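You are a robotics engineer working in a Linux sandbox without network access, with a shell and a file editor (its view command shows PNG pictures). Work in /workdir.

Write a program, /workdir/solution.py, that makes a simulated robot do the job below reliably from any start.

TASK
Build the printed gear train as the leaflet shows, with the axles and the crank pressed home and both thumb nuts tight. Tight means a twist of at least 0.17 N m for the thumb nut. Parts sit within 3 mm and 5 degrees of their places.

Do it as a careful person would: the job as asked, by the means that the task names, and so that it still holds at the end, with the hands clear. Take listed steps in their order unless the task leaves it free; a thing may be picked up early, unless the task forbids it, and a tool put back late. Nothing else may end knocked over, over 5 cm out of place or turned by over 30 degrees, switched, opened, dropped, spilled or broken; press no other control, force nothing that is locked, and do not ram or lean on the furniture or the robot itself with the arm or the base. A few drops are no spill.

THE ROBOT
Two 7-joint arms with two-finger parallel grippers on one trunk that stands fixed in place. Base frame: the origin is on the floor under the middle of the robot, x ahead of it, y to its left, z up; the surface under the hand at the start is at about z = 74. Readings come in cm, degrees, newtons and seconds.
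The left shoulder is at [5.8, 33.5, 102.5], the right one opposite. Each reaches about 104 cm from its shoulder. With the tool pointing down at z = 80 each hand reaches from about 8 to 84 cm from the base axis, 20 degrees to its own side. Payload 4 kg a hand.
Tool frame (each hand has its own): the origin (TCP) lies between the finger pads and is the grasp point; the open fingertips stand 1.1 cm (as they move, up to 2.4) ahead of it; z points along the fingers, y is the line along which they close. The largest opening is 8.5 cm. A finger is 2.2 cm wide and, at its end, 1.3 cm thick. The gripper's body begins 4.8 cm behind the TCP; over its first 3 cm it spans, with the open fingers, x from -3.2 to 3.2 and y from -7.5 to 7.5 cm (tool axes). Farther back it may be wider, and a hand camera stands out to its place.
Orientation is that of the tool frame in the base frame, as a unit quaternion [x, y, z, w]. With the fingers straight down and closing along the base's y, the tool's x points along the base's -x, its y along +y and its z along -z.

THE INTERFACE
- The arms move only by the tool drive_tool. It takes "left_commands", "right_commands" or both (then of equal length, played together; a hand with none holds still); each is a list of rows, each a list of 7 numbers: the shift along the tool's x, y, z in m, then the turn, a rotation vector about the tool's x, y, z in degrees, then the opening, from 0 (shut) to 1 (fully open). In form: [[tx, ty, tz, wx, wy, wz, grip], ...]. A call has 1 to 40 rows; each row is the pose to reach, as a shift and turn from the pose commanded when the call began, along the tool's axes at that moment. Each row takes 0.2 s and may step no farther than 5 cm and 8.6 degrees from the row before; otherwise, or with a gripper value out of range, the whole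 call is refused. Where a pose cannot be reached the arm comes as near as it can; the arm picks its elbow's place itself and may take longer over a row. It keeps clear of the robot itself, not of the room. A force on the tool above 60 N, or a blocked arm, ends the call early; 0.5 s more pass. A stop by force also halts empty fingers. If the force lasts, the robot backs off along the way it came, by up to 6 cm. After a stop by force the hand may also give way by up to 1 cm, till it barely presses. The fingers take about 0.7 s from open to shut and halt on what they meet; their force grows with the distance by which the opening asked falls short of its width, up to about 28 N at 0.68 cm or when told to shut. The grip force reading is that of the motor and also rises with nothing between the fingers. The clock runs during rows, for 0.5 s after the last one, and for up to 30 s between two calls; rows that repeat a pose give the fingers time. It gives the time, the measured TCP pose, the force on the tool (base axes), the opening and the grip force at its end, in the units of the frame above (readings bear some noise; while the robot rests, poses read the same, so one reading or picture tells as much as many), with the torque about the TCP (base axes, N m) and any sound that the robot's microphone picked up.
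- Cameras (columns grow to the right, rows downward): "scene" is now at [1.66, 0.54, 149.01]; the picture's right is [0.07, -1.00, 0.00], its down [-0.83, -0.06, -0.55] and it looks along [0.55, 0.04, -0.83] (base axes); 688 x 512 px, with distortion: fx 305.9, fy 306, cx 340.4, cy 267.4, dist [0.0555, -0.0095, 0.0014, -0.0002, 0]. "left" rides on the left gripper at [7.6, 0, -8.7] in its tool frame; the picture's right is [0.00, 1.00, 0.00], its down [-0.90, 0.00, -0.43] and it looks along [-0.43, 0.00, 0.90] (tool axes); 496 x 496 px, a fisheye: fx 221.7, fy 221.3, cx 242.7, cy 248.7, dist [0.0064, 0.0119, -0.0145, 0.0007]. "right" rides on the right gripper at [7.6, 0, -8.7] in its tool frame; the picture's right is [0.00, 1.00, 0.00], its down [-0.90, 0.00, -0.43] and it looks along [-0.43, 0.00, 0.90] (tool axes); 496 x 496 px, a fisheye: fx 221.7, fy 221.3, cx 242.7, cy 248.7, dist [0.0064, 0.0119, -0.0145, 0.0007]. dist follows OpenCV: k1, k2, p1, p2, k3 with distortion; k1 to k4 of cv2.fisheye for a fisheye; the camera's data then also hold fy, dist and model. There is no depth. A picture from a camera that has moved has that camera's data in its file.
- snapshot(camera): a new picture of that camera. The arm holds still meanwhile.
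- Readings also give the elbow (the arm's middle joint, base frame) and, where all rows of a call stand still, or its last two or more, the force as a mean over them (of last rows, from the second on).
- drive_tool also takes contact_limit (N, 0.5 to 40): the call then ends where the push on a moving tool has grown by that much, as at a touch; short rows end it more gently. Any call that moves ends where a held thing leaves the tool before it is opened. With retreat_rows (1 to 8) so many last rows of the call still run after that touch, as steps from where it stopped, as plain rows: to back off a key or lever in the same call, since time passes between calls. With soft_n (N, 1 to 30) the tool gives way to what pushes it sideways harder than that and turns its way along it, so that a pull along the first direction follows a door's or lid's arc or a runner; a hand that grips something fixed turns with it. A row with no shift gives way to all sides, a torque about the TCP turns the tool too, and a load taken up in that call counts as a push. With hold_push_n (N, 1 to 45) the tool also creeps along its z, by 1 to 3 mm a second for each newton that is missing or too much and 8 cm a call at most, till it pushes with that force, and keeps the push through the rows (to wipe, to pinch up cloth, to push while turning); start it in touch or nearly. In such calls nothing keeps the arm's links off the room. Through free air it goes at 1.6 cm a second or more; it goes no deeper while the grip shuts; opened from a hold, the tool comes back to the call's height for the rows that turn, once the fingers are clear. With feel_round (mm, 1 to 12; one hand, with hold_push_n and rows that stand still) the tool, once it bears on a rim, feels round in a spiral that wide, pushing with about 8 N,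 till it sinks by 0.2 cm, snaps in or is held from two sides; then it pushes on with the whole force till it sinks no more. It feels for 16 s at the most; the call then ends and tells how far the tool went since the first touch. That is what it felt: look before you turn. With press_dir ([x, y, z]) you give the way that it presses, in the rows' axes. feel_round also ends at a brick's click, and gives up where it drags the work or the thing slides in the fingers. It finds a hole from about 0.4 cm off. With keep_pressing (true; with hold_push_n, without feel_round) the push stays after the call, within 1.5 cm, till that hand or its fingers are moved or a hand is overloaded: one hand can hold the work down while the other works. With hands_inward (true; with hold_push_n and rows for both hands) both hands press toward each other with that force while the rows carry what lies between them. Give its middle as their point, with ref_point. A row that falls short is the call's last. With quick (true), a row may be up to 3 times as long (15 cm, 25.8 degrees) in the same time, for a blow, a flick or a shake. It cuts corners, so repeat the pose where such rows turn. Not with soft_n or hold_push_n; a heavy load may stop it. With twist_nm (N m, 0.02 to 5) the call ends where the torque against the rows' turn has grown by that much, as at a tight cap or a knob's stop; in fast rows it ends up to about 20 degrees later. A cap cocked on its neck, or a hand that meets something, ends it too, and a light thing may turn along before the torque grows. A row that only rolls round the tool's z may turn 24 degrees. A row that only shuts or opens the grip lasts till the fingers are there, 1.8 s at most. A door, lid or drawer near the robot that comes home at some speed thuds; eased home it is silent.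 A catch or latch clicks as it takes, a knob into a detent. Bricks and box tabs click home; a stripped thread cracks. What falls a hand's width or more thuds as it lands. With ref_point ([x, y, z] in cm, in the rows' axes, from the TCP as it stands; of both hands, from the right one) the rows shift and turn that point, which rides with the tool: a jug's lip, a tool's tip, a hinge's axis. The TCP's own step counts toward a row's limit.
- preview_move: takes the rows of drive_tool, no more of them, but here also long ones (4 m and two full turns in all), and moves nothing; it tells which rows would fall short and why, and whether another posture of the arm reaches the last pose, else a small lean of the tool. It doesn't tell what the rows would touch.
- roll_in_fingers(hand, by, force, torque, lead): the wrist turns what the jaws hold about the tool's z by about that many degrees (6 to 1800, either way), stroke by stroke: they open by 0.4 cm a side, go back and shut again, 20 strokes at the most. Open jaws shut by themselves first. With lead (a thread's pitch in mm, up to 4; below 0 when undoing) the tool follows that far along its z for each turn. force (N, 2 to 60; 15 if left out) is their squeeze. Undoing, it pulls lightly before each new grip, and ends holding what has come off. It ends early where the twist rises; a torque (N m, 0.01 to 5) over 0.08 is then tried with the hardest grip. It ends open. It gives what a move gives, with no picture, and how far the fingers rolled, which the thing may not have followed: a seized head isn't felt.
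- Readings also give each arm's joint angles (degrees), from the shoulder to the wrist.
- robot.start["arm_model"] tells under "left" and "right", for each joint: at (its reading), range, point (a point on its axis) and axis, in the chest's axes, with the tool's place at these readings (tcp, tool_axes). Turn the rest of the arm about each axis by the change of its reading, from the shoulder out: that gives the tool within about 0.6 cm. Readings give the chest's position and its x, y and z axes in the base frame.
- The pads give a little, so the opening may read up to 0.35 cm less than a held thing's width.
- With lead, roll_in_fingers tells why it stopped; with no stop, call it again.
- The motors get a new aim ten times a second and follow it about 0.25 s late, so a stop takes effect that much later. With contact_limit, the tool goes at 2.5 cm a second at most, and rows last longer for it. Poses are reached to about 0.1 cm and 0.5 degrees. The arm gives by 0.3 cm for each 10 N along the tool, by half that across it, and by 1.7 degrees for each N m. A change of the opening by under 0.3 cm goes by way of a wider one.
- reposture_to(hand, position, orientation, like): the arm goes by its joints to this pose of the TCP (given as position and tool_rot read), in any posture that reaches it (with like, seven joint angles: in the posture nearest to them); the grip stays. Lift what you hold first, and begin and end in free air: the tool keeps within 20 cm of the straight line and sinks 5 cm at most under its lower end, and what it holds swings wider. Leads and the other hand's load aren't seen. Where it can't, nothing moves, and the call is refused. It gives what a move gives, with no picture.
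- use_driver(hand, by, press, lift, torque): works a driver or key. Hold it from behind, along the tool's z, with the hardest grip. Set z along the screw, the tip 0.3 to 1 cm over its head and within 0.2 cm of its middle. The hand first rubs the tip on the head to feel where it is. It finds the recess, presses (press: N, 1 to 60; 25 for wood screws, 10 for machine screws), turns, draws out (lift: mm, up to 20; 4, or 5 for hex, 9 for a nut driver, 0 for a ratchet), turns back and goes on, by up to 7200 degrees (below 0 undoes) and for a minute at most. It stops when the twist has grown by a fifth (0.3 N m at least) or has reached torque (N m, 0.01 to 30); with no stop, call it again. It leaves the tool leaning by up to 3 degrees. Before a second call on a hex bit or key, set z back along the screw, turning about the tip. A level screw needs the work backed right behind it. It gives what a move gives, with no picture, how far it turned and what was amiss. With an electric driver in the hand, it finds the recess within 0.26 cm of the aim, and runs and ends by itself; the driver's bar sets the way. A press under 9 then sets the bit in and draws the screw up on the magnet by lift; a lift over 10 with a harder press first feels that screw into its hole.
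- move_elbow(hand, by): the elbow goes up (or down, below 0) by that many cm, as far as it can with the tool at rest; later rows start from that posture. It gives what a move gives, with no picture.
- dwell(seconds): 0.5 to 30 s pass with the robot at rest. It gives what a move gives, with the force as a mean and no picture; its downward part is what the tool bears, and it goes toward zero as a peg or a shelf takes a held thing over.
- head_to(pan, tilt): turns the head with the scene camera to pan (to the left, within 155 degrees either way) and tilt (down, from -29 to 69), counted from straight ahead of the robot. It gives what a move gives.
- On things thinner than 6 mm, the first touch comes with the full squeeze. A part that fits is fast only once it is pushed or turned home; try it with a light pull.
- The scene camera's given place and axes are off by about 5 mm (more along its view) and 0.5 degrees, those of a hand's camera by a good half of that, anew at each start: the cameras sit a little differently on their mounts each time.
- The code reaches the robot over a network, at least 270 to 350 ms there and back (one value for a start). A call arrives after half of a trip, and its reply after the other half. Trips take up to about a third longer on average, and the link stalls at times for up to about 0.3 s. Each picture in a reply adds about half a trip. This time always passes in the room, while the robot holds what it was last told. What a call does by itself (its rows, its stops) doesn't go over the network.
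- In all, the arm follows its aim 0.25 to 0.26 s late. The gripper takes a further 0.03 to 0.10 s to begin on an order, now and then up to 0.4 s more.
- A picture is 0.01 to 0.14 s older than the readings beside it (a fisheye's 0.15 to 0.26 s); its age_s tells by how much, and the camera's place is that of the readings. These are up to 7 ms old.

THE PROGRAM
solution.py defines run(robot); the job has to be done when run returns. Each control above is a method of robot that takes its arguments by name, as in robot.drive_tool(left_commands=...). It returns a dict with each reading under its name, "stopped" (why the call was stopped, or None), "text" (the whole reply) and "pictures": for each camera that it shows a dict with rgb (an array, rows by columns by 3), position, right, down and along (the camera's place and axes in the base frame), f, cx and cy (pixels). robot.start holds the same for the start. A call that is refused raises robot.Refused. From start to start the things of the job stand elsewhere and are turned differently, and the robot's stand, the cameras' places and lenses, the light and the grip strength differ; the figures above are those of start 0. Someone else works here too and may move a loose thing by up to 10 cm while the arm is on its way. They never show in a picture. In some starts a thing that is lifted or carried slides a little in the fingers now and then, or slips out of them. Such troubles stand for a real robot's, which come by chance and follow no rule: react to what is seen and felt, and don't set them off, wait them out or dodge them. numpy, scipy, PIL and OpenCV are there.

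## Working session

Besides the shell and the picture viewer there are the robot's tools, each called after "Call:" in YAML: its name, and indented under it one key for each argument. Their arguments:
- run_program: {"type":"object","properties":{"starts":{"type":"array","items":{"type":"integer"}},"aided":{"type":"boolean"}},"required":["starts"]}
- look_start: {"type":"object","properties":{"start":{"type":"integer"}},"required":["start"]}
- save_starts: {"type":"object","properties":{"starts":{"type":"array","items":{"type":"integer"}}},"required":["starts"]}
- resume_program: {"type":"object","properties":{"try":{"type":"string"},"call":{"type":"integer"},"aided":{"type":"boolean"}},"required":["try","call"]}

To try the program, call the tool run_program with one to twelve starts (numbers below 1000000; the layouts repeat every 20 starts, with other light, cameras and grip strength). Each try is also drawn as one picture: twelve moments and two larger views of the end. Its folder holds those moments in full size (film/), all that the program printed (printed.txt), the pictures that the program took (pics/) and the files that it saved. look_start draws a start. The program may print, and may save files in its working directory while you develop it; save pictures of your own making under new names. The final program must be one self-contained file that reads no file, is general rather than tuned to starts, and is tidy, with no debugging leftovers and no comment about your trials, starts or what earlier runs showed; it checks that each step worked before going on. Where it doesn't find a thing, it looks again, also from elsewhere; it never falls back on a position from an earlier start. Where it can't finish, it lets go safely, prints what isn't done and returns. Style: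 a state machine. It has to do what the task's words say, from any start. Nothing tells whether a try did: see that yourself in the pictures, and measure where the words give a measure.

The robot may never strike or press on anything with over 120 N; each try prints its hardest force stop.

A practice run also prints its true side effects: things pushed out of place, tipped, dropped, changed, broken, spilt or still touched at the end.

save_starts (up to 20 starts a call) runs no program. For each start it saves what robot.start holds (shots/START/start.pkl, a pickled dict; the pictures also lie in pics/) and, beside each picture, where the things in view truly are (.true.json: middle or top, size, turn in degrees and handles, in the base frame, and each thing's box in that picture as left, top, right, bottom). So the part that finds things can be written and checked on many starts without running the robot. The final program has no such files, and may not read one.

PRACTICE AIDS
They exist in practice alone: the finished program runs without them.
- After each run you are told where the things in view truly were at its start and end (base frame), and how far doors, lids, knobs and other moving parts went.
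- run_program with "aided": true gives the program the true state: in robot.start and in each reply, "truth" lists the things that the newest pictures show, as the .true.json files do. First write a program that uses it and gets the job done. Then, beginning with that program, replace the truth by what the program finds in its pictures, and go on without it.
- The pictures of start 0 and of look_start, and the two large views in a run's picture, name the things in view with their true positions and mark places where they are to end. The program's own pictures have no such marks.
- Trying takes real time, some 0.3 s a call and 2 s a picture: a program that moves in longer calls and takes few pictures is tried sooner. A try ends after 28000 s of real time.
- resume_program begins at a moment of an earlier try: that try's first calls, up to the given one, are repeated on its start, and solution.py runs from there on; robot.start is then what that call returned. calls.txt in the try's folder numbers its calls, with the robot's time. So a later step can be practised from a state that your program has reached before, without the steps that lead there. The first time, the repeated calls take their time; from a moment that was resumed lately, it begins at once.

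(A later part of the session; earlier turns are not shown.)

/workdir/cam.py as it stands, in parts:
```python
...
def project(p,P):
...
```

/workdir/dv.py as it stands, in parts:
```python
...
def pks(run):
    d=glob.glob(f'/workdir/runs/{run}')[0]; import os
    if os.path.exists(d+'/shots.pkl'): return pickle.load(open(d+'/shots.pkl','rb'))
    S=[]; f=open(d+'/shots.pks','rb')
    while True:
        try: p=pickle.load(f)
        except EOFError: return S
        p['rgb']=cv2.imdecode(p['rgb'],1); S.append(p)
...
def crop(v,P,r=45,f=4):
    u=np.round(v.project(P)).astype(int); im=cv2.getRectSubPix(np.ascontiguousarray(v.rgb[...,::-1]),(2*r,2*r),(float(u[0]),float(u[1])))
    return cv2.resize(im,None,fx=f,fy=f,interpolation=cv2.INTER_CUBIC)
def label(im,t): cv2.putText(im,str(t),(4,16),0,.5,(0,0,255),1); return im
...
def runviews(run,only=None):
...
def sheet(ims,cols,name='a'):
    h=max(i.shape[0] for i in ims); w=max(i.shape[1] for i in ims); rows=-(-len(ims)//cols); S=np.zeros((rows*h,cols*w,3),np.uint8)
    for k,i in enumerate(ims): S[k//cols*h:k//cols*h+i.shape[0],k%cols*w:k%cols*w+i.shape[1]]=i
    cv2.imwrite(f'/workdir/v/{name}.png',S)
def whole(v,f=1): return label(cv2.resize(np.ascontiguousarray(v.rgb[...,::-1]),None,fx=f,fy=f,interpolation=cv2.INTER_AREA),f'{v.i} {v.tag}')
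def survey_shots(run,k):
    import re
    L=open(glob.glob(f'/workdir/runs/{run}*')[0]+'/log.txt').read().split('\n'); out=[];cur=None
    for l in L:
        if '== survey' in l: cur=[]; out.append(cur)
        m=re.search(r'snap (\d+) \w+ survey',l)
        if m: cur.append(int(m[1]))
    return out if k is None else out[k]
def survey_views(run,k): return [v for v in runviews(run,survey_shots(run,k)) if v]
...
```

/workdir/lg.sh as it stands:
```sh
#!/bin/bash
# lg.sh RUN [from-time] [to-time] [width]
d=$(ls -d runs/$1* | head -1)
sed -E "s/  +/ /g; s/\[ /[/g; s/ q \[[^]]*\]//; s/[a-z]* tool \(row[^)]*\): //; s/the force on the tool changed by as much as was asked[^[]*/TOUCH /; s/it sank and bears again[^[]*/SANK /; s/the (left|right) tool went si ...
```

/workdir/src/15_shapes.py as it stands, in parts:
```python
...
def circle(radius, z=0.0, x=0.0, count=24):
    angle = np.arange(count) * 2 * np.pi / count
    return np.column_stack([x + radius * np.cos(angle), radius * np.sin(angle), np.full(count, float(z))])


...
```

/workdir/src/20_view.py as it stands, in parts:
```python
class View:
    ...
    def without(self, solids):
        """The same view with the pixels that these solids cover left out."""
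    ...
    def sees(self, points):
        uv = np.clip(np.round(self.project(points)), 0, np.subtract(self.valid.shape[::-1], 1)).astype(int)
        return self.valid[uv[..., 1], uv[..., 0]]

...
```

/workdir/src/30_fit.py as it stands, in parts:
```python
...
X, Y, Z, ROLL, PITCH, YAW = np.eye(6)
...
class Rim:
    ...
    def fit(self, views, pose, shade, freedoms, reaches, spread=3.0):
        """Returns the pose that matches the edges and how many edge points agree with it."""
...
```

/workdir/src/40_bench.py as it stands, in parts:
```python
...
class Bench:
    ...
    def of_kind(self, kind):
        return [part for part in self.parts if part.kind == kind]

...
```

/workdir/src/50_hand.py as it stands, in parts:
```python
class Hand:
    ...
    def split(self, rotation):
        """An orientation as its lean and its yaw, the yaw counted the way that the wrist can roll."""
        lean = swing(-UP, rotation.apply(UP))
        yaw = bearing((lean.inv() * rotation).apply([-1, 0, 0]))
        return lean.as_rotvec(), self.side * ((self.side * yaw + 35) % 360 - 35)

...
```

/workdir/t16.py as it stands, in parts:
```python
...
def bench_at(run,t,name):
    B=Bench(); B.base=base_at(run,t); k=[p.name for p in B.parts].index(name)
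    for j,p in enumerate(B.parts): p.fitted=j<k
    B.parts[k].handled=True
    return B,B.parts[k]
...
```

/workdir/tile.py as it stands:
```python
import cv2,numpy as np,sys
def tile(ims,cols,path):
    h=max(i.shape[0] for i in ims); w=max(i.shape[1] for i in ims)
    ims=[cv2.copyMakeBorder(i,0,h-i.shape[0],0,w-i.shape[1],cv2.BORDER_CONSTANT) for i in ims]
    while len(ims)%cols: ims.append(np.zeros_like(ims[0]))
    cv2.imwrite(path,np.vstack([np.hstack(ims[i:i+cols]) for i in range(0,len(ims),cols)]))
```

```bash
cd /workdir; cat dv.py; cat t16.py; cat t19.py; grep -h TWISTS runs/020_*/log.txt | cut -c1-160 | head -30
```

```text
import sys,glob,pickle,types,numpy as np,cv2
sys.path.insert(0,'/workdir')
from tile import tile
np.set_printoptions(precision=2,suppress=True,linewidth=200)
exec(''.join(open(f).read() for f in sorted(glob.glob('/workdir/src/[0-9]*.py'))))
class NS:
    def __init__(s,**k): s.__dict__.update(k)
def pks(run):
    d=glob.glob(f'/workdir/runs/{run}')[0]; import os
    if os.path.exists(d+'/shots.pkl'): return pickle.load(open(d+'/shots.pkl','rb'))
    S=[]; f=open(d+'/shots.pks','rb')
    while True:
        try: p=pickle.load(f)
        except EOFError: return S
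        p['rgb']=cv2.imdecode(p['rgb'],1); S.append(p)
def views(run,mounts=None,only=None):
    V=[]; H={h:NS(name=h,mount=np.zeros(6) if mounts is None else mounts[h],bias=np.zeros(3) if mounts is None else mounts.get('bias',np.zeros(3))) for h in('left','right')}
    for i,p in enumerate(pks(run)):
        if p['hand']=='scene': continue
        if only and not only(i,p): V.append(None); continue
        h=H.get(p['hand'])
        h.width,h.pose=p['width'],Pose(p['tcp'],Rot.from_quat(p['quat']))
        v=View(p,h); v.tag=p['tag']; v.truth=p['truth']; v.i=i; v.p=p; V.append(v)
    return V
DATA=['010_start8','010_start17']+['011_start%d'%s for s in(21,22,23,24,25,27,29,31,34,38,39)]
def crop(v,P,r=45,f=4):
    u=np.round(v.project(P)).astype(int); im=cv2.getRectSubPix(np.ascontiguousarray(v.rgb[...,::-1]),(2*r,2*r),(float(u[0]),float(u[1])))
    return cv2.resize(im,None,fx=f,fy=f,interpolation=cv2.INTER_CUBIC)
def label(im,t): cv2.putText(im,str(t),(4,16),0,.5,(0,0,255),1); return im
M=pickle.load(open('/workdir/mounts.pkl','rb'))
P={p.name:p for p in parts_in_order()}
def which(t):
    n=t['name'];h=t['size'][2]
    if 'spacer' in n: return {0.9:'green spacer',1.8:'blue spacer',2.7:'purple spacer'}.get(h)
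    return {'bridge pillar':'pillar 1','drive pinion':'pinion','output gear':'output gear','gear bridge':'bridge','steel axle':'axle 1'}.get(n)
def overlay(v,part,pose,r=45,f=4,mask=False):
    u=np.round(v.project(pose(part.middle))).astype(int); im=crop(v,pose(part.middle),r,f)
    if mask:
        m=(paint(v.balanced(),part.colour)*255*(0.4+0.6*v.valid)+40*~v.valid).clip(0,255).astype(np.uint8)
        im=cv2.cvtColor(cv2.resize(cv2.getRectSubPix(m,(2*r,2*r),(float(u[0]),float(u[1]))),None,fx=f,fy=f,interpolation=cv2.INTER_NEAREST),cv2.COLOR_GRAY2BGR)
    for s in part.solids:
        uv=(v.project(pose(s))-u+r)*f-.5
        cv2.polylines(im,[cv2.convexHull(np.round(uv*16).astype(np.int32))],True,(255,0,255),1,cv2.LINE_AA,4)
    return im
def runviews(run,only=None):
    import re
    d=glob.glob(f'/workdir/runs/{run}*')[0]
    l=[x for x in open(d+'/log.txt') if 'mounts' in x]
    m=None
    if l:
        a=re.findall(r'\[([^\]]*)\]',l[0].split('mounts')[1]); m={h:np.array(x.split(),float) for h,x in zip(('left','right'),a)}
        if len(a)>2: m['bias']=np.array(a[2].split(),float)
    return views(d.split('/')[-1],m,(lambda i,p:i in only) if only is not None else None)
def sheet(ims,cols,name='a'):
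    h=max(i.shape[0] for i in ims); w=max(i.shape[1] for i in ims); rows=-(-len(ims)//cols); S=np.zeros((rows*h,cols*w,3),np.uint8)
    for k,i in enumerate(ims): S[k//cols*h:k//cols*h+i.shape[0],k%cols*w:k%cols*w+i.shape[1]]=i
    cv2.imwrite(f'/workdir/v/{name}.png',S)
def whole(v,f=1): return label(cv2.resize(np.ascontiguousarray(v.rgb[...,::-1]),None,fx=f,fy=f,interpolation=cv2.INTER_AREA),f'{v.i} {v.tag}')
def survey_shots(run,k):
    import re
    L=open(glob.glob(f'/workdir/runs/{run}*')[0]+'/log.txt').read().split('\n'); out=[];cur=None
    for l in L:
        if '== survey' in l: cur=[]; out.append(cur)
        m=re.search(r'snap (\d+) \w+ survey',l)
        if m: cur.append(int(m[1]))
    return out if k is None else out[k]
def survey_views(run,k): return [v for v in runviews(run,survey_shots(run,k)) if v]
def base_at(run,t):
    import re
    L=[l for l in open(glob.glob(f'/workdir/runs/{run}*')[0]+'/log.txt') if ' base [' in l and 'held' in l and float(l.split()[0])<t][-1]
    m=re.search(r'base \[([^\]]*)\] (\S+)',L); return Pose(np.array(m[1].split(),float),spin(float(m[2])))
from dv import *
import sys,time
def truth_axis(t): return t['centre'],t['tilt']
def bench_at(run,t,name):
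    B=Bench(); B.base=base_at(run,t); k=[p.name for p in B.parts].index(name)
    for j,p in enumerate(B.parts): p.fitted=j<k
    B.parts[k].handled=True
    return B,B.parts[k]
if __name__=='__main__':
  for s,t0,t1,name,pt in ((41,825,850,'output gear',(39.5,-1,75)),(46,845,884,'pillar 1',(55.9,10,75)),(51,540,590,'blue gear',(52,-35.5,75)),(51,690,745,'output gear',(40.9,-1.5,75))):
    run=f'016_start{s}'; S=pks(run); idx=[i for i,p in enumerate(S) if t0<p['t']<t1 and 'find' in p['tag']][:5]
    V=[v for v in runviews(run,idx) if v]; B,part=bench_at(run,min(t0,600),name)
    c=time.time(); pose,ov=B.examine(part,V,np.array(pt,float)); print(s,name,len(V),pose(part.middle),round(pose.tilt,1),round(ov,2),round(time.time()-c,1),'s')
  for s,k,name,last in ((41,2,'output gear',(36.7,.2)),(46,2,'pillar 1',(56,10)),(51,2,'output gear',(38,-1)),(53,1,'green spacer',None),(44,2,'crank',None),(57,1,'thumb nut 1',(26.5,-13.9))):
    run=f'016_start{s}'; V=survey_views(run,k); B,part=bench_at(run,min(V[0].p['t'],640 if s==51 else 1e9),name); B.rack=Pose((70,0,74))
    part.handled=last is not None
    if last: part.pose=Pose(at(last,74))
    c=time.time(); g=B.find_base(V[:4]); n=B.follow_base(V,[g]); B.find_loose(V); print(s,V[0].tag,len(V),'base',g.p,g.yaw,B.base.p,n,round(time.time()-c,1),'s', part.pose and (part.pose(part.middle),round(part.pose.tilt),round(part.score,2)),[p.name for p in B.parts if not p.fitted and not p.pose])
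    if s==46: pickle.dump((B.base.p,B.base.yaw),open('/tmp/x','wb')); B46=B,part
from t16 import *
import re
def inspects(run):
    L=open(glob.glob(f'runs/{run}*')[0]+'/log.txt').read().split('\n'); out=[]; cur=None
    for l in L:
        m=re.match(r'\s*([\d.]+) == (\w+) ?(.*)',l)
        if m:
            cur=dict(t=float(m[1]),name=m[3],idx=[]) if m[2]=='inspect' else None
            if cur: out.append(cur)
        elif cur:
            m=re.search(r'snap (\d+)',l)
            if m: cur['idx'].append(int(m[1]))
            m=re.search(r'found \[([^\]]*)\] (\S+) .* true (.*)',l)
            if m: cur['pt']=np.array(m[1].split(),float); cur['tilt']=m[2]; cur['true']=m[3]
    return out
if __name__=='__main__':
  for s in sys.argv[2:]:
    run=f'{sys.argv[1]}_start{s}'; I=inspects(run); seen=collections.Counter() if 0 else {}
    for c in I:
        seen[c['name']]=seen.get(c['name'],0)+1
        if (seen[c['name']]>2 and 'yellow' in c['name']) or not c['idx']: continue
        V=[v for v in runviews(run,c['idx']) if v]; B,part=bench_at(run,c['t'],c['name']); B.rack=Pose((200,0,74))
        t=time.time(); pose,ov=B.examine(part,V,c['pt']); print(s,int(c['t']),c['name'],len(V),pose(part.middle),round(pose.tilt),round(ov,2),f'{time.time()-t:.0f}s | was',c['pt'],c['tilt'],c['true'])
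1664.7   TWISTS [0.11 0.08 0.15 0.12 0.14 0.27 0.16 0.08 0.18 0.12 0.14 0.2 ]
1916.1   TWISTS [0.17 0.13 0.05 0.2  0.15 0.15 0.27 0.17 0.02 0.17 0.17 0.03 0.16 0.17 0.12 0.16 0.18]
1730.1   TWISTS [0.2  0.1  0.21 0.28 0.13 0.24]
2084.6   TWISTS [0.22 0.14 0.26 0.21 0.17 0.2 ]
1628.7   TWISTS [0.3  0.39 0.35 0.17 0.05 0.3 ]
1845.7   TWISTS [ 0.31  0.26  0.32  0.33  0.36 -0.07]
2669.0   TWISTS [0.4  0.35 0.24 0.35 0.23 0.27]
2415.4   TWISTS [0.21 0.34 0.33 0.3  0.4  0.38]
2649.1   TWISTS [0.24 0.22 0.38 0.44 0.34 0.14]
2793.2   TWISTS [0.26 0.16 0.27 0.17 0.27 0.19]
1666.3   TWISTS [0.17 0.23 0.23 0.21 0.31 0.29]
1883.4   TWISTS [0.24 0.21 0.31 0.32 0.2  0.19]
1899.8   TWISTS [0.18 0.24 0.21 0.24 0.27 0.31]
2120.7   TWISTS [0.29 0.26 0.15 0.29 0.18 0.21]
1589.0   TWISTS [0.19 0.15 0.21 0.07 0.03 0.18]
1828.9   TWISTS [0.17 0.23 0.23 0.13 0.16 0.22]
2033.1   TWISTS [0.09 0.18 0.12 0.12 0.18 0.1  0.09 0.03 0.22]
2212.8   TWISTS [0.17 0.12 0.14 0.17 0.11 0.17 0.14 0.15 0.14 0.19 0.13 0.18 0.21]
1625.7   TWISTS [0.25 0.12 0.24 0.3  0.21 0.22]
1915.4   TWISTS [0.27 0.19 0.24 0.44 0.32 0.13]
```

```bash
cd /workdir; grep -n "base is not where" runs/020_*/log.txt | cut -c1-120; ./lg.sh 020_start98 1950 2040 230 | tail -40
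```

```text
runs/020_start82/log.txt:1152:2108.5 !! TROUBLE Lost the base is not where it was
runs/020_start82/log.txt:1285:2355.4 !! TROUBLE Lost the base is not where it was
runs/020_start92/log.txt:1486:2672.5 !! TROUBLE Lost the base is not where it was
runs/020_start93/log.txt:1375:2651.7 !! TROUBLE Lost the base is not where it was
runs/020_start98/log.txt:1150:2035.9 !! TROUBLE Lost the base is not where it was
1997.2 r roll_in_fingers {'by': 720, 'torque': 0.25, 'lead': 1.0} [48.3 12.01 83.24] F [0.8 -0.3 0. ] M [0.02 -0.02 -0.01] w 3.58 ['fingers rolled: 720.0', 'strokes: 5']
2000.6 r 10 [48.29 11.96 83.27] F [-0.7 -0.5 -0.4] M [0.01 0. -0.02] w 3.58 
2001.8 r 1 [48.32 12.05 83.18] F [-0.7 0.8 0. ] M [-0.03 0. 0.03] w 3.58 
2003.0 r 2 {cl: 4} [48.31 11.95 83.43] F [-0.3 0.1 -0.4] M [0.01 0.02 0.06] w 3.58 
2014.5 r roll_in_fingers {'by': 720, 'torque': 0.25, 'lead': 1.0} [48.28 11.95 83.43] F [1. 0.1 0. ] M [0.03 0. -0.04] w 3.58 the twist at the wrist rose to the torque asked for ['fingers rolled: 2.0', 'strokes: 2']
2015.8 r 2 [48.18 11.94 83.41] F [0.6 0.8 -1.1] M [-0.02 -0.02 -0.01] w 3.58 
2015.8 == tighten thumb nut 1
2016.8 r 1 {cl: 4} [48.33 11.95 83.34] F [-0.5 -0.9 0.1] M [0.01 0.01 -0.02] w 3.58 
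2018.2 r 2 [48.29 11.96 83.35] F [-0.7 -0.5 0.7] M [0. 0.06 0.05] w 2.4 
2019.9 r 4 [48.29 11.97 83.35] F [-3.7 -0.5 -0.4] M [0.01 -0.02 0.09] w 2.38 
2021.5 r 4 [48.29 11.99 83.35] F [-3.2 0.4 -0.5] M [-0.01 0.08 0.18] w 2.38 
2023.1 r 4 [48.32 12.03 83.31] F [-2.4 0.3 0.6] M [0.03 0.15 0.12] w 2.4 
2024.7 r 4 [48.3 11.99 83.31] F [-3.2 0.7 0.7] M [0.02 0.09 0.12] w 2.37 
2026.3 r 4 [48.28 11.97 83.34] F [-3.9 -0.1 0.4] M [-0.04 0.02 0.18] w 2.37 
2027.9 r 4 [48.29 11.99 83.34] F [-3.3 1. 1. ] M [0.03 0.09 0.1 ] w 2.42 
2029.5 r 4 [48.33 12.02 83.34] F [-2.8 2.7 -0.2] M [0.14 0.09 0.09] w 2.42 
2031.5 r 4 [48.3 12.01 83.34] F [-3.3 2.4 0.9] M [-0.01 0. 0.03] w 2.37 
2033.1 r 4 [48.35 12.02 83.33] F [0. 0.5 -0.7] M [-0.02 -0.03 0.22] w 2.39 
2033.1 TWISTS [0.09 0.18 0.12 0.12 0.18 0.1 0.09 0.03 0.22]
2033.1 == check thumb nut 1
2034.5 r 2 [48.39 12.01 83.38] F [-0.6 -0.1 -0.3] M [0.02 -0.02 -0.01] w 3.45 
2035.9 r 2 [48.29 11.95 86.18] F [0.7 -0.2 -1.4] M [0. -0.04 -0.01] w 3.45 
2035.9 snap 209 right check thumb nut 1
2035.9 !! TROUBLE Lost the base is not where it was
2035.9 CHECK thumb nut 1 None
2035.9 == recover thumb nut 1
2037.8 r 2 [48.31 11.94 86.18] F [1.1 -0.3 -0.4] M [0. -0.01 -0.03] w 4.56 
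2037.8 == survey thumb nut 1
```

```bash
cd /workdir; cat > t28.py <<'E'
from t16 import *
import re
ims=[]
for s,t in ((98,2035.9),(82,2108.5),(82,2355.4),(92,2672.5),(93,2651.7)):
    run=f'020_start{s}'; S=pks(run); i=[k for k,p in enumerate(S) if abs(p['t']-t)<0.2][0]
    v=runviews(run,[i])[i]; B,part=bench_at(run,t,v.tag.split(' ',1)[1])
    seat=B.base*B.of_kind('bridge')[0].seat
    im=whole(v)
    for u in v.project(seat(B.BRIDGE_RIM.points)): cv2.circle(im,tuple(np.round(u).astype(int)),1,(255,0,0),-1)
    ims.append(im)
    vv=v.without([(B.base*part.seat)(so) for so in part.solids])
    print(s,v.tag,B.BRIDGE_RIM.fit([vv],seat,orangeness,[X,Y,YAW],(0.25,.12,.1),[.06,.06,.2])[1], vv.sees(seat(B.BRIDGE_RIM.points)).sum())
sheet(ims,3)
E
python3 t28.py
```

```text
98 check thumb nut 1 4 22
82 offer crank 4 58
82 offer crank 7 48
92 check thumb nut 1 3 7
93 check thumb nut 2 2 7
```

View /workdir/v/a.png

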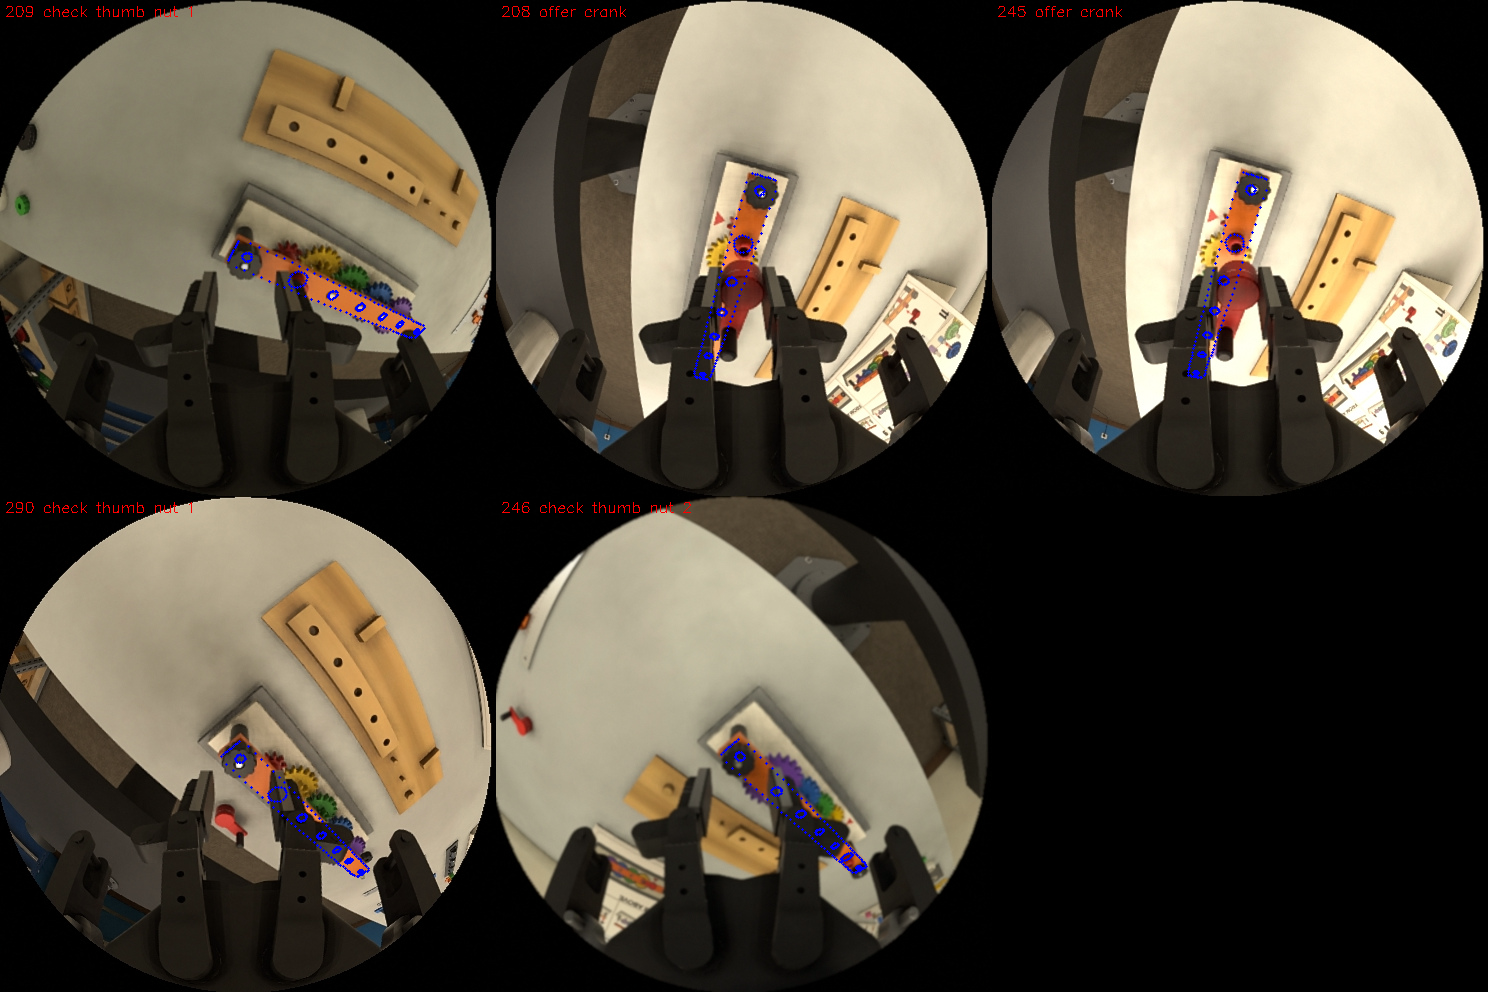

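```bash
cd /workdir; sed -E "s/  +/ /g; s/\[ /[/g; s/ F \[[^]]*\] M \[[^]]*\]//" runs/020_start83/log.txt | awk '($1+0)>=1960 && ($1+0)<=2110' | cut -c1-330 | head -70
```

```text
1962.4 l 20 [29.68 7.05 89.03] w 8.53 q [37 18 -12 117 5 44 -57] 
1963.8 l 3 [28.43 6.62 88.96] w 8.53 q [42 18 -9 118 4 44 -73] 
1963.8 snap 184 left survey crank
1963.8 base (array([35.58, 9.07, 74. ]), -88.8) mounts [0.102 0.306 0.447 -0.193 0.073 -0.257] [0.257 -0.218 0.177 -0.56 0.226 0.035] [-0.04 -0.05 0. ]
1963.8 LOOSE crank [38.05 -8.28 75. ] 0 -162 0.85
1963.8 cpu 34.0
1963.8 == choose crank
1963.8 == find crank
1999.5 l 22 [46.03 45.94 97.99] w 8.53 q [-47 24 -41 95 17 67 136] 
1999.5 == find_standing crank
2002.4 r 10 [40.49 -15.39 86.02] w 2.26 q [-4 32 -44 112 30 47 51] 
2002.4 snap 185 right find_standing crank
2005.6 r 6 [35.59 -9.02 81.33] w 2.26 q [12 36 -37 116 35 38 34] 
2005.6 snap 186 right find_standing crank
2005.6 found [38.1 -8.31 75. ] 0.0 -163.6 true None
2005.6 == pick crank
2007.6 r 1 [35.74 -8.99 81.28] w 2.26 q [12 36 -37 116 35 38 33] 
2010.0 r 8 {'contact_limit': 4} [35.77 -9.08 78.5 ] w 2.26 q [15 39 -33 117 39 34 30] 
2011.6 r 2 [35.78 -9.08 78.52] w 1.0 q [15 39 -33 117 39 34 30] 
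2013.2 r 4 {'contact_limit': 6} [35.76 -9.06 79.72] w 1.0 q [14 38 -35 117 37 36 31] 
2013.2 grasp right (0.85, 2.1, 3.0, 90.0, False) 0 False 9.5
2013.2 == set_down crank
2018.3 r 10 [42.48 -19.1 82.18] w 0.03 q [-13 41 -51 113 45 47 86] 
2018.3 !! TROUBLE Slipped a part slipped out of the right hand
2018.3 cpu 2.3
2018.3 == recover crank
2019.3 r 3 [42.47 -19.06 82.16] w 0.03 q [-13 41 -51 113 45 47 86] stopped in row 1 (right hand): the held thing left the tool; the commanded pose is now the measured one 
2019.3 == survey crank
2022.0 r 9 [38.78 -18.45 86.06] w 8.52 q [-7 27 -52 128 58 39 81] 
2022.0 snap 187 right survey crank
2026.4 r 15 [43.06 -15.4 85.99] w 8.52 q [12 38 -32 98 32 64 20] 
2026.4 snap 188 right survey crank
2030.6 r 15 [46.21 -19.77 86.05] w 8.52 q [4 38 -14 92 2 64 -28] 
2030.6 snap 189 right survey crank
2035.0 r 15 [41.87 -22.8 85.98] w 8.52 q [3 22 0 121 -25 35 -82] 
2035.0 snap 190 right survey crank
2040.8 r 22 [43.9 -30.69 85.97] w 8.52 q [-26 26 -36 119 22 34 45] 
2044.5 r 15 [44.89 -34.93 95.99] w 8.52 q [-51 25 -69 110 34 57 127] 
2044.5 snap 191 right survey crank
2047.3 r 7 [45.07 -11.92 95.89] w 8.52 q [-6 31 -59 98 38 66 95] 
2047.3 snap 192 right survey crank
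2050.6 r 10 [45.94 -45.98 98.09] w 8.52 q [-57 30 -60 95 28 70 126] 
2052.6 l 6 [44.93 34.9 95.96] w 8.53 q [-40 18 -49 109 22 53 140] 
2052.6 snap 193 left survey crank
2055.3 l 7 [45.06 12. 96.03] w 8.53 q [0 26 -46 98 29 62 103] 
2055.3 snap 194 left survey crank
2059.0 l 7 [56.66 35.04 95.97] w 8.53 q [-28 33 -44 88 30 62 136] 
2059.0 snap 195 left survey crank
2061.9 l 7 [56.55 12.08 95.91] w 8.53 q [2 38 -41 78 33 69 111] 
2061.9 snap 196 left survey crank
2064.4 l 6 [42.76 11.61 88.99] w 8.53 q [0 34 -45 103 29 55 102] 
2064.4 snap 197 left survey crank
2069.8 l 20 [29.75 6.89 89.04] w 8.53 q [42 18 -6 117 2 44 -54] 
2071.2 l 3 [28.43 6.49 88.95] w 8.53 q [47 17 -2 118 1 43 -70] 
2071.2 snap 198 left survey crank
2076.9 l 22 [45.97 46.03 98.07] w 8.53 q [-47 24 -41 95 17 67 136] 
2079.0 r 6 [56.71 -35.06 96.07] w 8.52 q [-34 38 -58 88 40 67 128] 
2079.0 snap 199 right survey crank
2081.7 r 7 [56.55 -11.94 95.94] w 8.52 q [-2 42 -53 77 42 74 106] 
2081.7 snap 200 right survey crank
2084.6 r 8 [42.58 6.4 89.1 ] w 8.52 q [20 49 -52 79 39 70 83] 
2084.6 snap 201 right survey crank
2090.1 r 20 [29.77 11.21 89.06] w 8.52 q [53 35 -12 88 8 57 -72] 
2091.5 r 3 [28.4 11.55 88.98] w 8.52 q [58 34 -7 89 5 56 -87] 
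2091.5 snap 202 right survey crank
2091.5 base (array([35.56, 9.14, 74. ]), -88.75) mounts [0.102 0.306 0.447 -0.193 0.073 -0.257] [0.257 -0.218 0.177 -0.56 0.226 0.035] [-0.04 -0.05 0. ]
2091.5 LOOSE crank [49.78 -24.17 75.12] 90 -173 0.86
2091.5 cpu 15.1
2091.5 == choose crank
2091.5 == find crank
```

```bash
cd /workdir; sed -E "s/  +/ /g; s/\[ /[/g; s/ F \[[^]]*\] M \[[^]]*\]//" runs/020_start83/log.txt | awk '($1+0)>=2092 && ($1+0)<=2420' | grep -v "snap\|cpu" | cut -c1-400 | head -75
```

```text
2107.5 r 10 [48.92 -16.7 85.97] w 2.21 q [26 32 9 99 -6 48 -97] 
2109.8 r 5 [49.16 -27.77 86.11] w 8.5 q [0 29 4 108 -24 43 -77] 
2114.1 r 15 [53.44 -24.82 85.98] w 8.5 q [0 44 -11 78 3 72 -21] 
2118.5 r 15 [50.45 -20.46 86.02] w 8.5 q [6 41 -28 90 32 66 32] 
2122.8 r 15 [46.04 -23.5 86.04] w 8.5 q [-16 30 -48 121 57 38 97] 
2122.8 found [49.77 -24.18 75.12] 90.0 -172.7 true None
2122.8 == pick crank
2131.3 r 22 [47.06 -25.88 85.98] w 2.24 q [-13 28 -21 112 1 36 0] 
2135.4 r 16 [47.64 -27.2 80.11] w 2.24 q [-5 37 -2 109 -22 39 -61] 
2138.0 r 9 {'contact_limit': 4} [47.68 -27.13 76.81] w 2.24 q [-5 41 -3 109 -23 34 -59] 
2139.6 r 2 [47.68 -27.14 76.82] w 1.02 q [-6 41 -3 109 -24 34 -58] 
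2141.3 r 4 {'contact_limit': 6} [47.71 -27.08 78.16] w 1.02 q [-6 39 -3 109 -23 36 -59] 
2141.3 grasp right (0.85, 2.1, 3.0, 90.0, False) -74 False 14.4
2141.3 == set_down crank
2148.4 r 21 [40.73 -16. 81.2 ] w 1.02 q [94 67 26 125 -111 -47 0] 
2156.6 r 40 {'contact_limit': 2} [40.86 -15.96 77.74] w 1.02 q [93 73 24 122 -111 -46 -3] stopped in row 37 (right hand): the force on the tool changed by as much as was asked; the commanded pose now lies on the row's line, as far along as the tool got 
2158.0 r 2 [40.86 -15.96 77.74] w 1.93 q [93 73 24 122 -111 -46 -3] 
2160.4 r 8 [40.9 -15.92 88.5 ] w 1.93 q [93 54 27 128 -111 -53 7] 
2160.4 == find crank
2168.8 r 33 [44.36 -36.27 88.54] w 1.93 q [-47 58 -95 131 -95 -83 175] ['right hand out of reach, approached as far as the arm can: row 21 (row 21: joint 7 at its end (1 is at the shoulder); short by 0.8 cm and 5.0 degrees)']
2168.8 !! TROUBLE OutOfReach the right hand cannot reach its goal
2168.8 == recover crank
2170.4 r 2 [44.36 -36.26 88.55] w 3.44 q [-47 58 -95 131 -95 -83 175] 
2170.4 == survey crank
2172.1 r 14 [43.84 -34.24 88.29] w 8.52 q [-35 81 -115 131 -93 -116 175] ['right hand out of reach, approached as far as the arm can: row 2 (row 2: joint 6, 7 at its end (1 is at the shoulder); short by 1.5 cm and 6.0 degrees)']
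2174.8 r 7 [44.05 -10.86 85.93] w 8.52 q [0 73 -90 91 -109 -105 168] 
2179.1 r 15 [47.27 -15.29 86. ] w 8.52 q [-17 71 -86 86 -123 -90 102] 
2183.5 r 15 [42.89 -18.4 85.95] w 8.52 q [-35 51 -77 117 -125 -49 13] 
2189.3 r 22 [44.25 -25.86 86. ] w 8.52 q [-38 71 -99 117 -105 -84 167] 
2191.1 r 15 [44.32 -26.51 85.98] w 8.52 q [-29 93 -121 118 -96 -117 175] ['right hand out of reach, approached as far as the arm can: row 3 (row 3: joint 6, 7 at its end (1 is at the shoulder); short by 0.4 cm and 7.0 degrees)']
2192.6 r 13 [44.27 -26.2 86. ] w 8.52 q [-28 92 -121 118 -96 -116 175] ['right hand out of reach, approached as far as the arm can: row 1 (row 1: joint 6, 7 at its end (1 is at the shoulder); short by 1.6 cm and 7.0 degrees)']
2194.2 r 10 [44.17 -26.26 85.99] w 8.52 q [-28 92 -121 118 -96 -116 175] ['right hand out of reach, approached as far as the arm can: row 1 (row 1: joint 6, 7 at its end (1 is at the shoulder); short by 2.7 cm and 7.0 degrees)']
2194.2 !! TROUBLE OutOfReach the right hand cannot reach its goal
2194.2 base (array([35.56, 9.14, 74. ]), -88.75) mounts [0.102 0.306 0.447 -0.193 0.073 -0.257] [0.257 -0.218 0.177 -0.56 0.226 0.035] [-0.04 -0.05 0. ]
2194.2 LOOSE crank [43.58 -14.67 75. ] 0 -112 0.86
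2194.2 == recover crank
2195.3 r 2 [44.17 -26.25 85.99] w 8.52 q [-28 92 -121 118 -96 -116 175] 
2195.3 == survey crank
2196.4 r 13 [44. -26.05 85.99] w 8.52 q [-28 92 -121 118 -96 -116 175] ['right hand out of reach, approached as far as the arm can: row 1 (row 1: joint 6, 7 at its end (1 is at the shoulder); short by 0.8 cm and 6.0 degrees)']
2198.7 r 5 [44.23 -11.04 86.02] w 8.52 q [0 72 -89 91 -110 -103 169] 
2203.1 r 15 [47.27 -15.38 86.04] w 8.52 q [-17 69 -83 86 -125 -88 103] 
2207.4 r 15 [42.94 -18.42 85.98] w 8.52 q [-35 47 -73 117 -129 -45 16] 
2213.3 r 22 [44.24 -32.38 85.95] w 8.52 q [-48 76 -104 118 -104 -90 175] 
2214.8 r 15 [44.16 -32.78 85.95] w 8.52 q [-39 93 -123 119 -97 -116 175] ['right hand out of reach, approached as far as the arm can: row 2 (row 2: joint 6, 7 at its end (1 is at the shoulder); short by 0.8 cm and 9.0 degrees)']
2216.4 r 15 [44.1 -32.58 85.97] w 8.52 q [-38 93 -122 119 -97 -116 175] ['right hand out of reach, approached as far as the arm can: row 1 (row 1: joint 6, 7 at its end (1 is at the shoulder); short by 1.1 cm and 6.0 degrees)']
2217.9 r 12 [43.98 -32.51 86.08] w 8.52 q [-38 93 -122 119 -97 -116 175] ['right hand out of reach, approached as far as the arm can: row 1 (row 1: joint 6, 7 at its end (1 is at the shoulder); short by 1.7 cm and 6.0 degrees)']
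2217.9 !! TROUBLE OutOfReach the right hand cannot reach its goal
2217.9 base (array([35.56, 9.14, 74. ]), -88.75) mounts [0.102 0.306 0.447 -0.193 0.073 -0.257] [0.257 -0.218 0.177 -0.56 0.226 0.035] [-0.04 -0.05 0. ]
2217.9 LOOSE crank [43.58 -14.67 75. ] 0 -112 0.86
2217.9 == recover crank
2219.1 r 2 [43.98 -32.51 86.07] w 8.52 q [-38 93 -122 119 -97 -116 175] 
2219.1 == survey crank
2220.1 r 16 [43.94 -32.31 86.08] w 8.52 q [-38 93 -123 119 -97 -117 175] ['right hand out of reach, approached as far as the arm can: row 1 (row 1: joint 6, 7 at its end (1 is at the shoulder); short by 0.9 cm and 6.0 degrees)']
2222.6 r 6 [44.16 -10.97 85.95] w 8.52 q [0 73 -90 91 -109 -105 168] 
2227.0 r 15 [47.32 -15.36 85.93] w 8.52 q [-17 70 -85 86 -124 -90 102] 
2231.3 r 15 [42.88 -18.4 85.96] w 8.52 q [-35 49 -75 117 -127 -47 14] 
2237.1 r 22 [44.24 -29.09 86.01] w 8.52 q [-43 71 -99 118 -106 -84 172] 
2239.0 r 15 [44.28 -29.77 85.98] w 8.52 q [-34 93 -123 119 -97 -117 175] ['right hand out of reach, approached as far as the arm can: row 2 (row 2: joint 6, 7 at its end (1 is at the shoulder); short by 0.3 cm and 4.0 degrees)']
2240.4 r 14 [44.19 -29.53 86. ] w 8.52 q [-33 93 -122 119 -97 -117 175] ['right hand out of reach, approached as far as the arm can: row 1 (row 1: joint 6, 7 at its end (1 is at the shoulder); short by 1.4 cm and 7.0 degrees)']
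2242.1 r 11 [44.1 -29.55 85.94] w 8.52 q [-34 93 -122 119 -97 -117 175] ['right hand out of reach, approached as far as the arm can: row 1 (row 1: joint 6, 7 at its end (1 is at the shoulder); short by 2.0 cm and 7.0 degrees)']
2242.1 !! TROUBLE OutOfReach the right hand cannot reach its goal
2242.1 base (array([35.56, 9.14, 74. ]), -88.75) mounts [0.102 0.306 0.447 -0.193 0.073 -0.257] [0.257 -0.218 0.177 -0.56 0.226 0.035] [-0.04 -0.05 0. ]
2242.1 LOOSE crank [43.58 -14.67 75. ] 0 -112 0.86
2242.1 == recover crank
2243.3 r 2 [44.1 -29.55 85.94] w 8.52 q [-34 93 -122 119 -97 -117 175] 
2243.3 == survey crank
2244.4 r 14 [43.95 -29.38 85.97] w 8.52 q [-33 93 -122 119 -97 -117 175] ['right hand out of reach, approached as far as the arm can: row 1 (row 1: joint 6, 7 at its end (1 is at the shoulder); short by 1.0 cm and 6.0 degrees)']
2247.0 r 6 [44.07 -10.89 85.96] w 8.52 q [0 73 -91 91 -109 -105 168] 
2251.3 r 15 [47.3 -15.43 86.12] w 8.52 q [-17 70 -85 86 -124 -90 102] 
2255.6 r 15 [42.87 -18.35 86.04] w 8.52 q [-35 49 -75 117 -127 -47 14] 
2262.0 r 22 [44.96 -37.45 86.35] w 8.52 q [-46 93 -122 111 -100 -116 175] ['right hand out of reach, approached as far as the arm can: row 22 (row 22: joint 6, 7 at its end (1 is at the shoulder); short by 0.6 cm and 4.0 degrees)']
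2262.0 !! TROUBLE OutOfReach the right hand cannot reach its goal
2262.0 base (array([35.56, 9.14, 74. ]), -88.75) mounts [0.102 0.306 0.447 -0.193 0.073 -0.257] [0.257 -0.218 0.177 -0.56 0.226 0.035] [-0.04 -0.05 0. ]
2262.0 LOOSE crank [43.58 -14.67 75. ] 0 -112 0.86
2262.0 == recover crank
```

```bash
cd /workdir; grep -n "TROUBLE\|INJECT\|LOOSE green sp\|LOOSE yellow\|== survey" runs/020_start80/log.txt | cut -c1-150 | head -40; cat > t29.py <<'E'
from t16 import *
run='020_start80'
ks=survey_shots(run,None); print([len(k) for k in ks])
V=survey_views(run,2)
pt=np.array([41.4,-18.1,76.2])
sheet([label(crop(v,pt,50,3),v.i) for v in V if v.sees(pt)][:10],5)
E
python3 t29.py
```

```text
4:   5.8 == survey 
44:  64.9   LOOSE green spacer [ 40.83 -25.89  74.45] 0 0 0.76
48:  64.9   LOOSE yellow gear [ 41.07 -18.15  74.9 ] 0 0 0.88
124: 182.0 INJECT row 4 of 14
127: 185.7 !! TROUBLE Slipped a part slipped out of the left hand
131: 186.8 == survey axle 3
169: 254.0   LOOSE green spacer [ 40.83 -25.9   74.45] 0 0 0.78
173: 254.0   LOOSE yellow gear [ 41.09 -18.17  74.9 ] 0 0 0.87
278: 398.6 INJECT row 6 of 23
281: 402.9 !! TROUBLE Slipped a part slipped out of the right hand
285: 404.5 == survey green spacer
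324: 479.0   LOOSE green spacer -
328: 479.0   LOOSE yellow gear [ 41.07 -18.15  74.9 ] 0 0 0.78
340: 479.0 !! TROUBLE Lost the green spacer is nowhere to be seen
343: 510.6 == survey green spacer
381: 578.3   LOOSE green spacer -
385: 578.3   LOOSE yellow gear [ 41.06 -18.14  74.9 ] 0 0 0.78
397: 578.3 !! TROUBLE Lost the green spacer is nowhere to be seen
400: 609.9 == survey green spacer
439: 678.8   LOOSE green spacer -
443: 678.8   LOOSE yellow gear [ 41.07 -18.16  74.9 ] 0 0 0.79
455: 678.8 !! TROUBLE Lost the green spacer is nowhere to be seen
458: 710.4 == survey green spacer
496: 777.1   LOOSE green spacer [82.87 64.23 74.45] 0 0 0.53
500: 777.1   LOOSE yellow gear [ 41.08 -18.15  74.9 ] 0 0 0.79
517: 818.5 !! TROUBLE Absent the green spacer is not where it was taken to be
521: 820.5 == survey green spacer
552: 874.8   LOOSE green spacer -
556: 874.8   LOOSE yellow gear [ 41.1  -18.15  74.9 ] 0 0 0.8
568: 874.8 !! TROUBLE Lost the green spacer is nowhere to be seen
571: 903.1 == survey green spacer
603: 959.3   LOOSE green spacer -
607: 959.3   LOOSE yellow gear [ 41.07 -18.11  74.9 ] 0 0 0.83
619: 959.3 !! TROUBLE Lost the green spacer is nowhere to be seen
622: 990.9 == survey green spacer
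653:1046.5   LOOSE green spacer [83.18 64.11 74.45] 0 0 0.15
657:1046.5   LOOSE yellow gear [ 41.07 -18.15  74.9 ] 0 0 0.79
673:1082.4 !! TROUBLE Absent the green spacer is not where it was taken to be
677:1085.2 == survey green spacer
708:1140.5   LOOSE green spacer -
[18, 15, 16, 16, 16, 16, 12, 12, 12, 12, 12, 12, 12, 12, 12]
```

View /workdir/v/a.png

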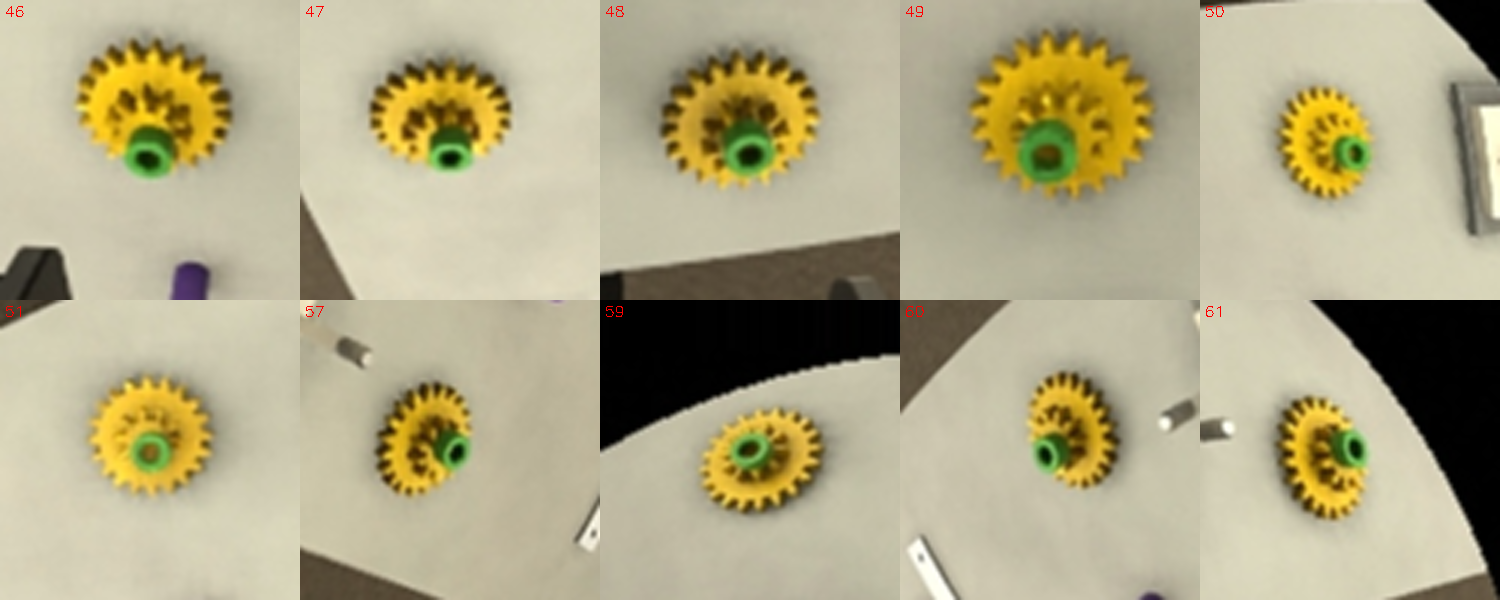

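```bash
cd /workdir; grep -n "TROUBLE\|INJECT\|found\|grasp " runs/020_start94/log.txt | cut -c1-170 | sed -n 7,40p; ./lg.sh 020_start94 330 480 200 | grep -A9 "== pick" | head -40;  cat > t29.py <<'E'
from t16 import *
run='020_start94'
S=pks(run); idx=[i for i,p in enumerate(S) if p['tag'].startswith('find_fallen')][:5]
V=[v for v in runviews(run,idx) if v]
pt=np.array([52.5,-6.2,75])
sheet([label(crop(v,pt,75,2),v.i) for v in V][:10],5)
E
python3 t29.py
```

```text
142: 200.2   found [58.8   5.27 77.4 ] 0.0 0.0 true ([58.8, 5.2, 77.4], 0)
148: 210.5   grasp left (0.8, 1.5, 0.0, 90.0, True) 0 True 0.5
150: 210.5 INJECT row 8 of 13
153: 215.0 !! TROUBLE Slipped a part slipped out of the left hand
222: 334.9   found [53.1  -5.84 74.97] 78.7 -41.6 true ([52.9, -5.9, 75.0], 78)
228: 355.5 !! TROUBLE Lost the fingers did not close on the axle 4
229: 355.5   grasp right (5.8, 0.0, 0.0, 90.0, False) -90 False 34.0
297: 476.1   found [52.44 -6.22 75.06] 76.8 -37.6 true ([52.5, -6.2, 75.0], 77)
303: 497.5 !! TROUBLE Lost the fingers met something beside the axle 4
304: 497.5   grasp right (0.8, 4.0, 0.0, 90.0, False) -61 False 35.9
373: 619.7   found [52.23 -6.25 75.09] 76.3 -36.8 true ([52.5, -6.2, 75.0], 77)
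379: 639.4 !! TROUBLE Lost the fingers met something beside the axle 4
380: 639.4   grasp left (0.8, 4.0, 0.0, 90.0, False) -60 False 35.7
450: 763.0   found [52.6  -6.14 75.03] 77.5 -38.9 true ([52.5, -6.2, 75.0], 77)
456: 788.3 !! TROUBLE Lost the fingers met something beside the axle 4
457: 788.3   grasp right (0.8, 4.0, 0.0, 90.0, False) -61 False 39.5
524: 902.5   found [52.32 -6.25 75.07] 76.7 -37.6 true ([52.5, -6.2, 75.0], 77)
529: 920.5 !! TROUBLE Lost the fingers met something beside the axle 4
530: 920.5   grasp right (0.8, 0.4, 0.0, 90.0, False) -75 False 37.8
599:1038.9   found [52.53 -6.17 75.04] 77.3 -39.0 true ([52.5, -6.2, 75.0], 77)
604:1057.7 !! TROUBLE Lost the fingers met something beside the axle 4
605:1057.7   grasp left (0.8, 4.0, 0.0, 90.0, False) -61 False 39.5
675:1184.3   found [52.57 -6.17 75.03] 77.4 -38.8 true ([52.5, -6.2, 75.0], 77)
681:1204.2 !! TROUBLE Lost the fingers met something beside the axle 4
682:1204.2   grasp right (0.8, 4.0, 0.0, 90.0, False) 77 False 39.8
749:1316.0   found [52.58 -6.15 75.03] 77.5 -38.9 true ([52.5, -6.2, 75.0], 77)
754:1335.2 !! TROUBLE Lost the fingers met something beside the axle 4
755:1335.2   grasp right (0.8, 0.4, 0.0, 90.0, False) -103 False 40.2
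823:1458.7 !! TROUBLE Absent axle 4 does not lie where it was taken to be
824:1458.7   found [75.24  0.75 76.15] 66.4 2.0 true ([52.5, -6.2, 75.0], 77)
894:1582.6   found [52.63 -6.15 75.03] 77.5 -38.8 true ([52.5, -6.2, 75.0], 77)
901:1610.8 !! TROUBLE Lost the fingers met something beside the axle 4
902:1610.8   grasp left (5.8, 0.0, 0.0, 90.0, False) 90 False 35.2
970:1728.0   found [52.31 -6.23 75.09] 76.2 -37.3 true ([52.5, -6.2, 75.0], 77)
 334.9 == pick axle 4
 350.9 r 22 [53.01 -4.98 79.63] F [-0.1 -0.1 -0.7] M [0. 0.01 -0.01] w 7.12 
 353.5 r 9 {cl: 4} [53.07 -4.9 76.89] F [-0.7 0. 2.4] M [0.02 -0.08 -0.01] w 7.12 
 355.5 r 2 [53.16 -4.83 77.66] F [-2. -1.6 15.9] M [-0.21 0.11 -0.02] w 0.0 
 355.5 !! TROUBLE Lost the fingers did not close on the axle 4
 355.5 grasp right (5.8, 0.0, 0.0, 90.0, False) -90 False 34.0
 355.5 == recover axle 4
 357.7 r 2 [53.17 -4.84 77.63] F [-1.1 -0.5 0. ] M [0.02 0.04 -0.04] w 6.8 
 359.8 r 6 [53.07 -5.03 85.59] F [0.2 0.2 -0.3] M [0.02 -0.02 0. ] w 6.8 
 359.8 == survey axle 4
--
 476.1 == pick axle 4
```

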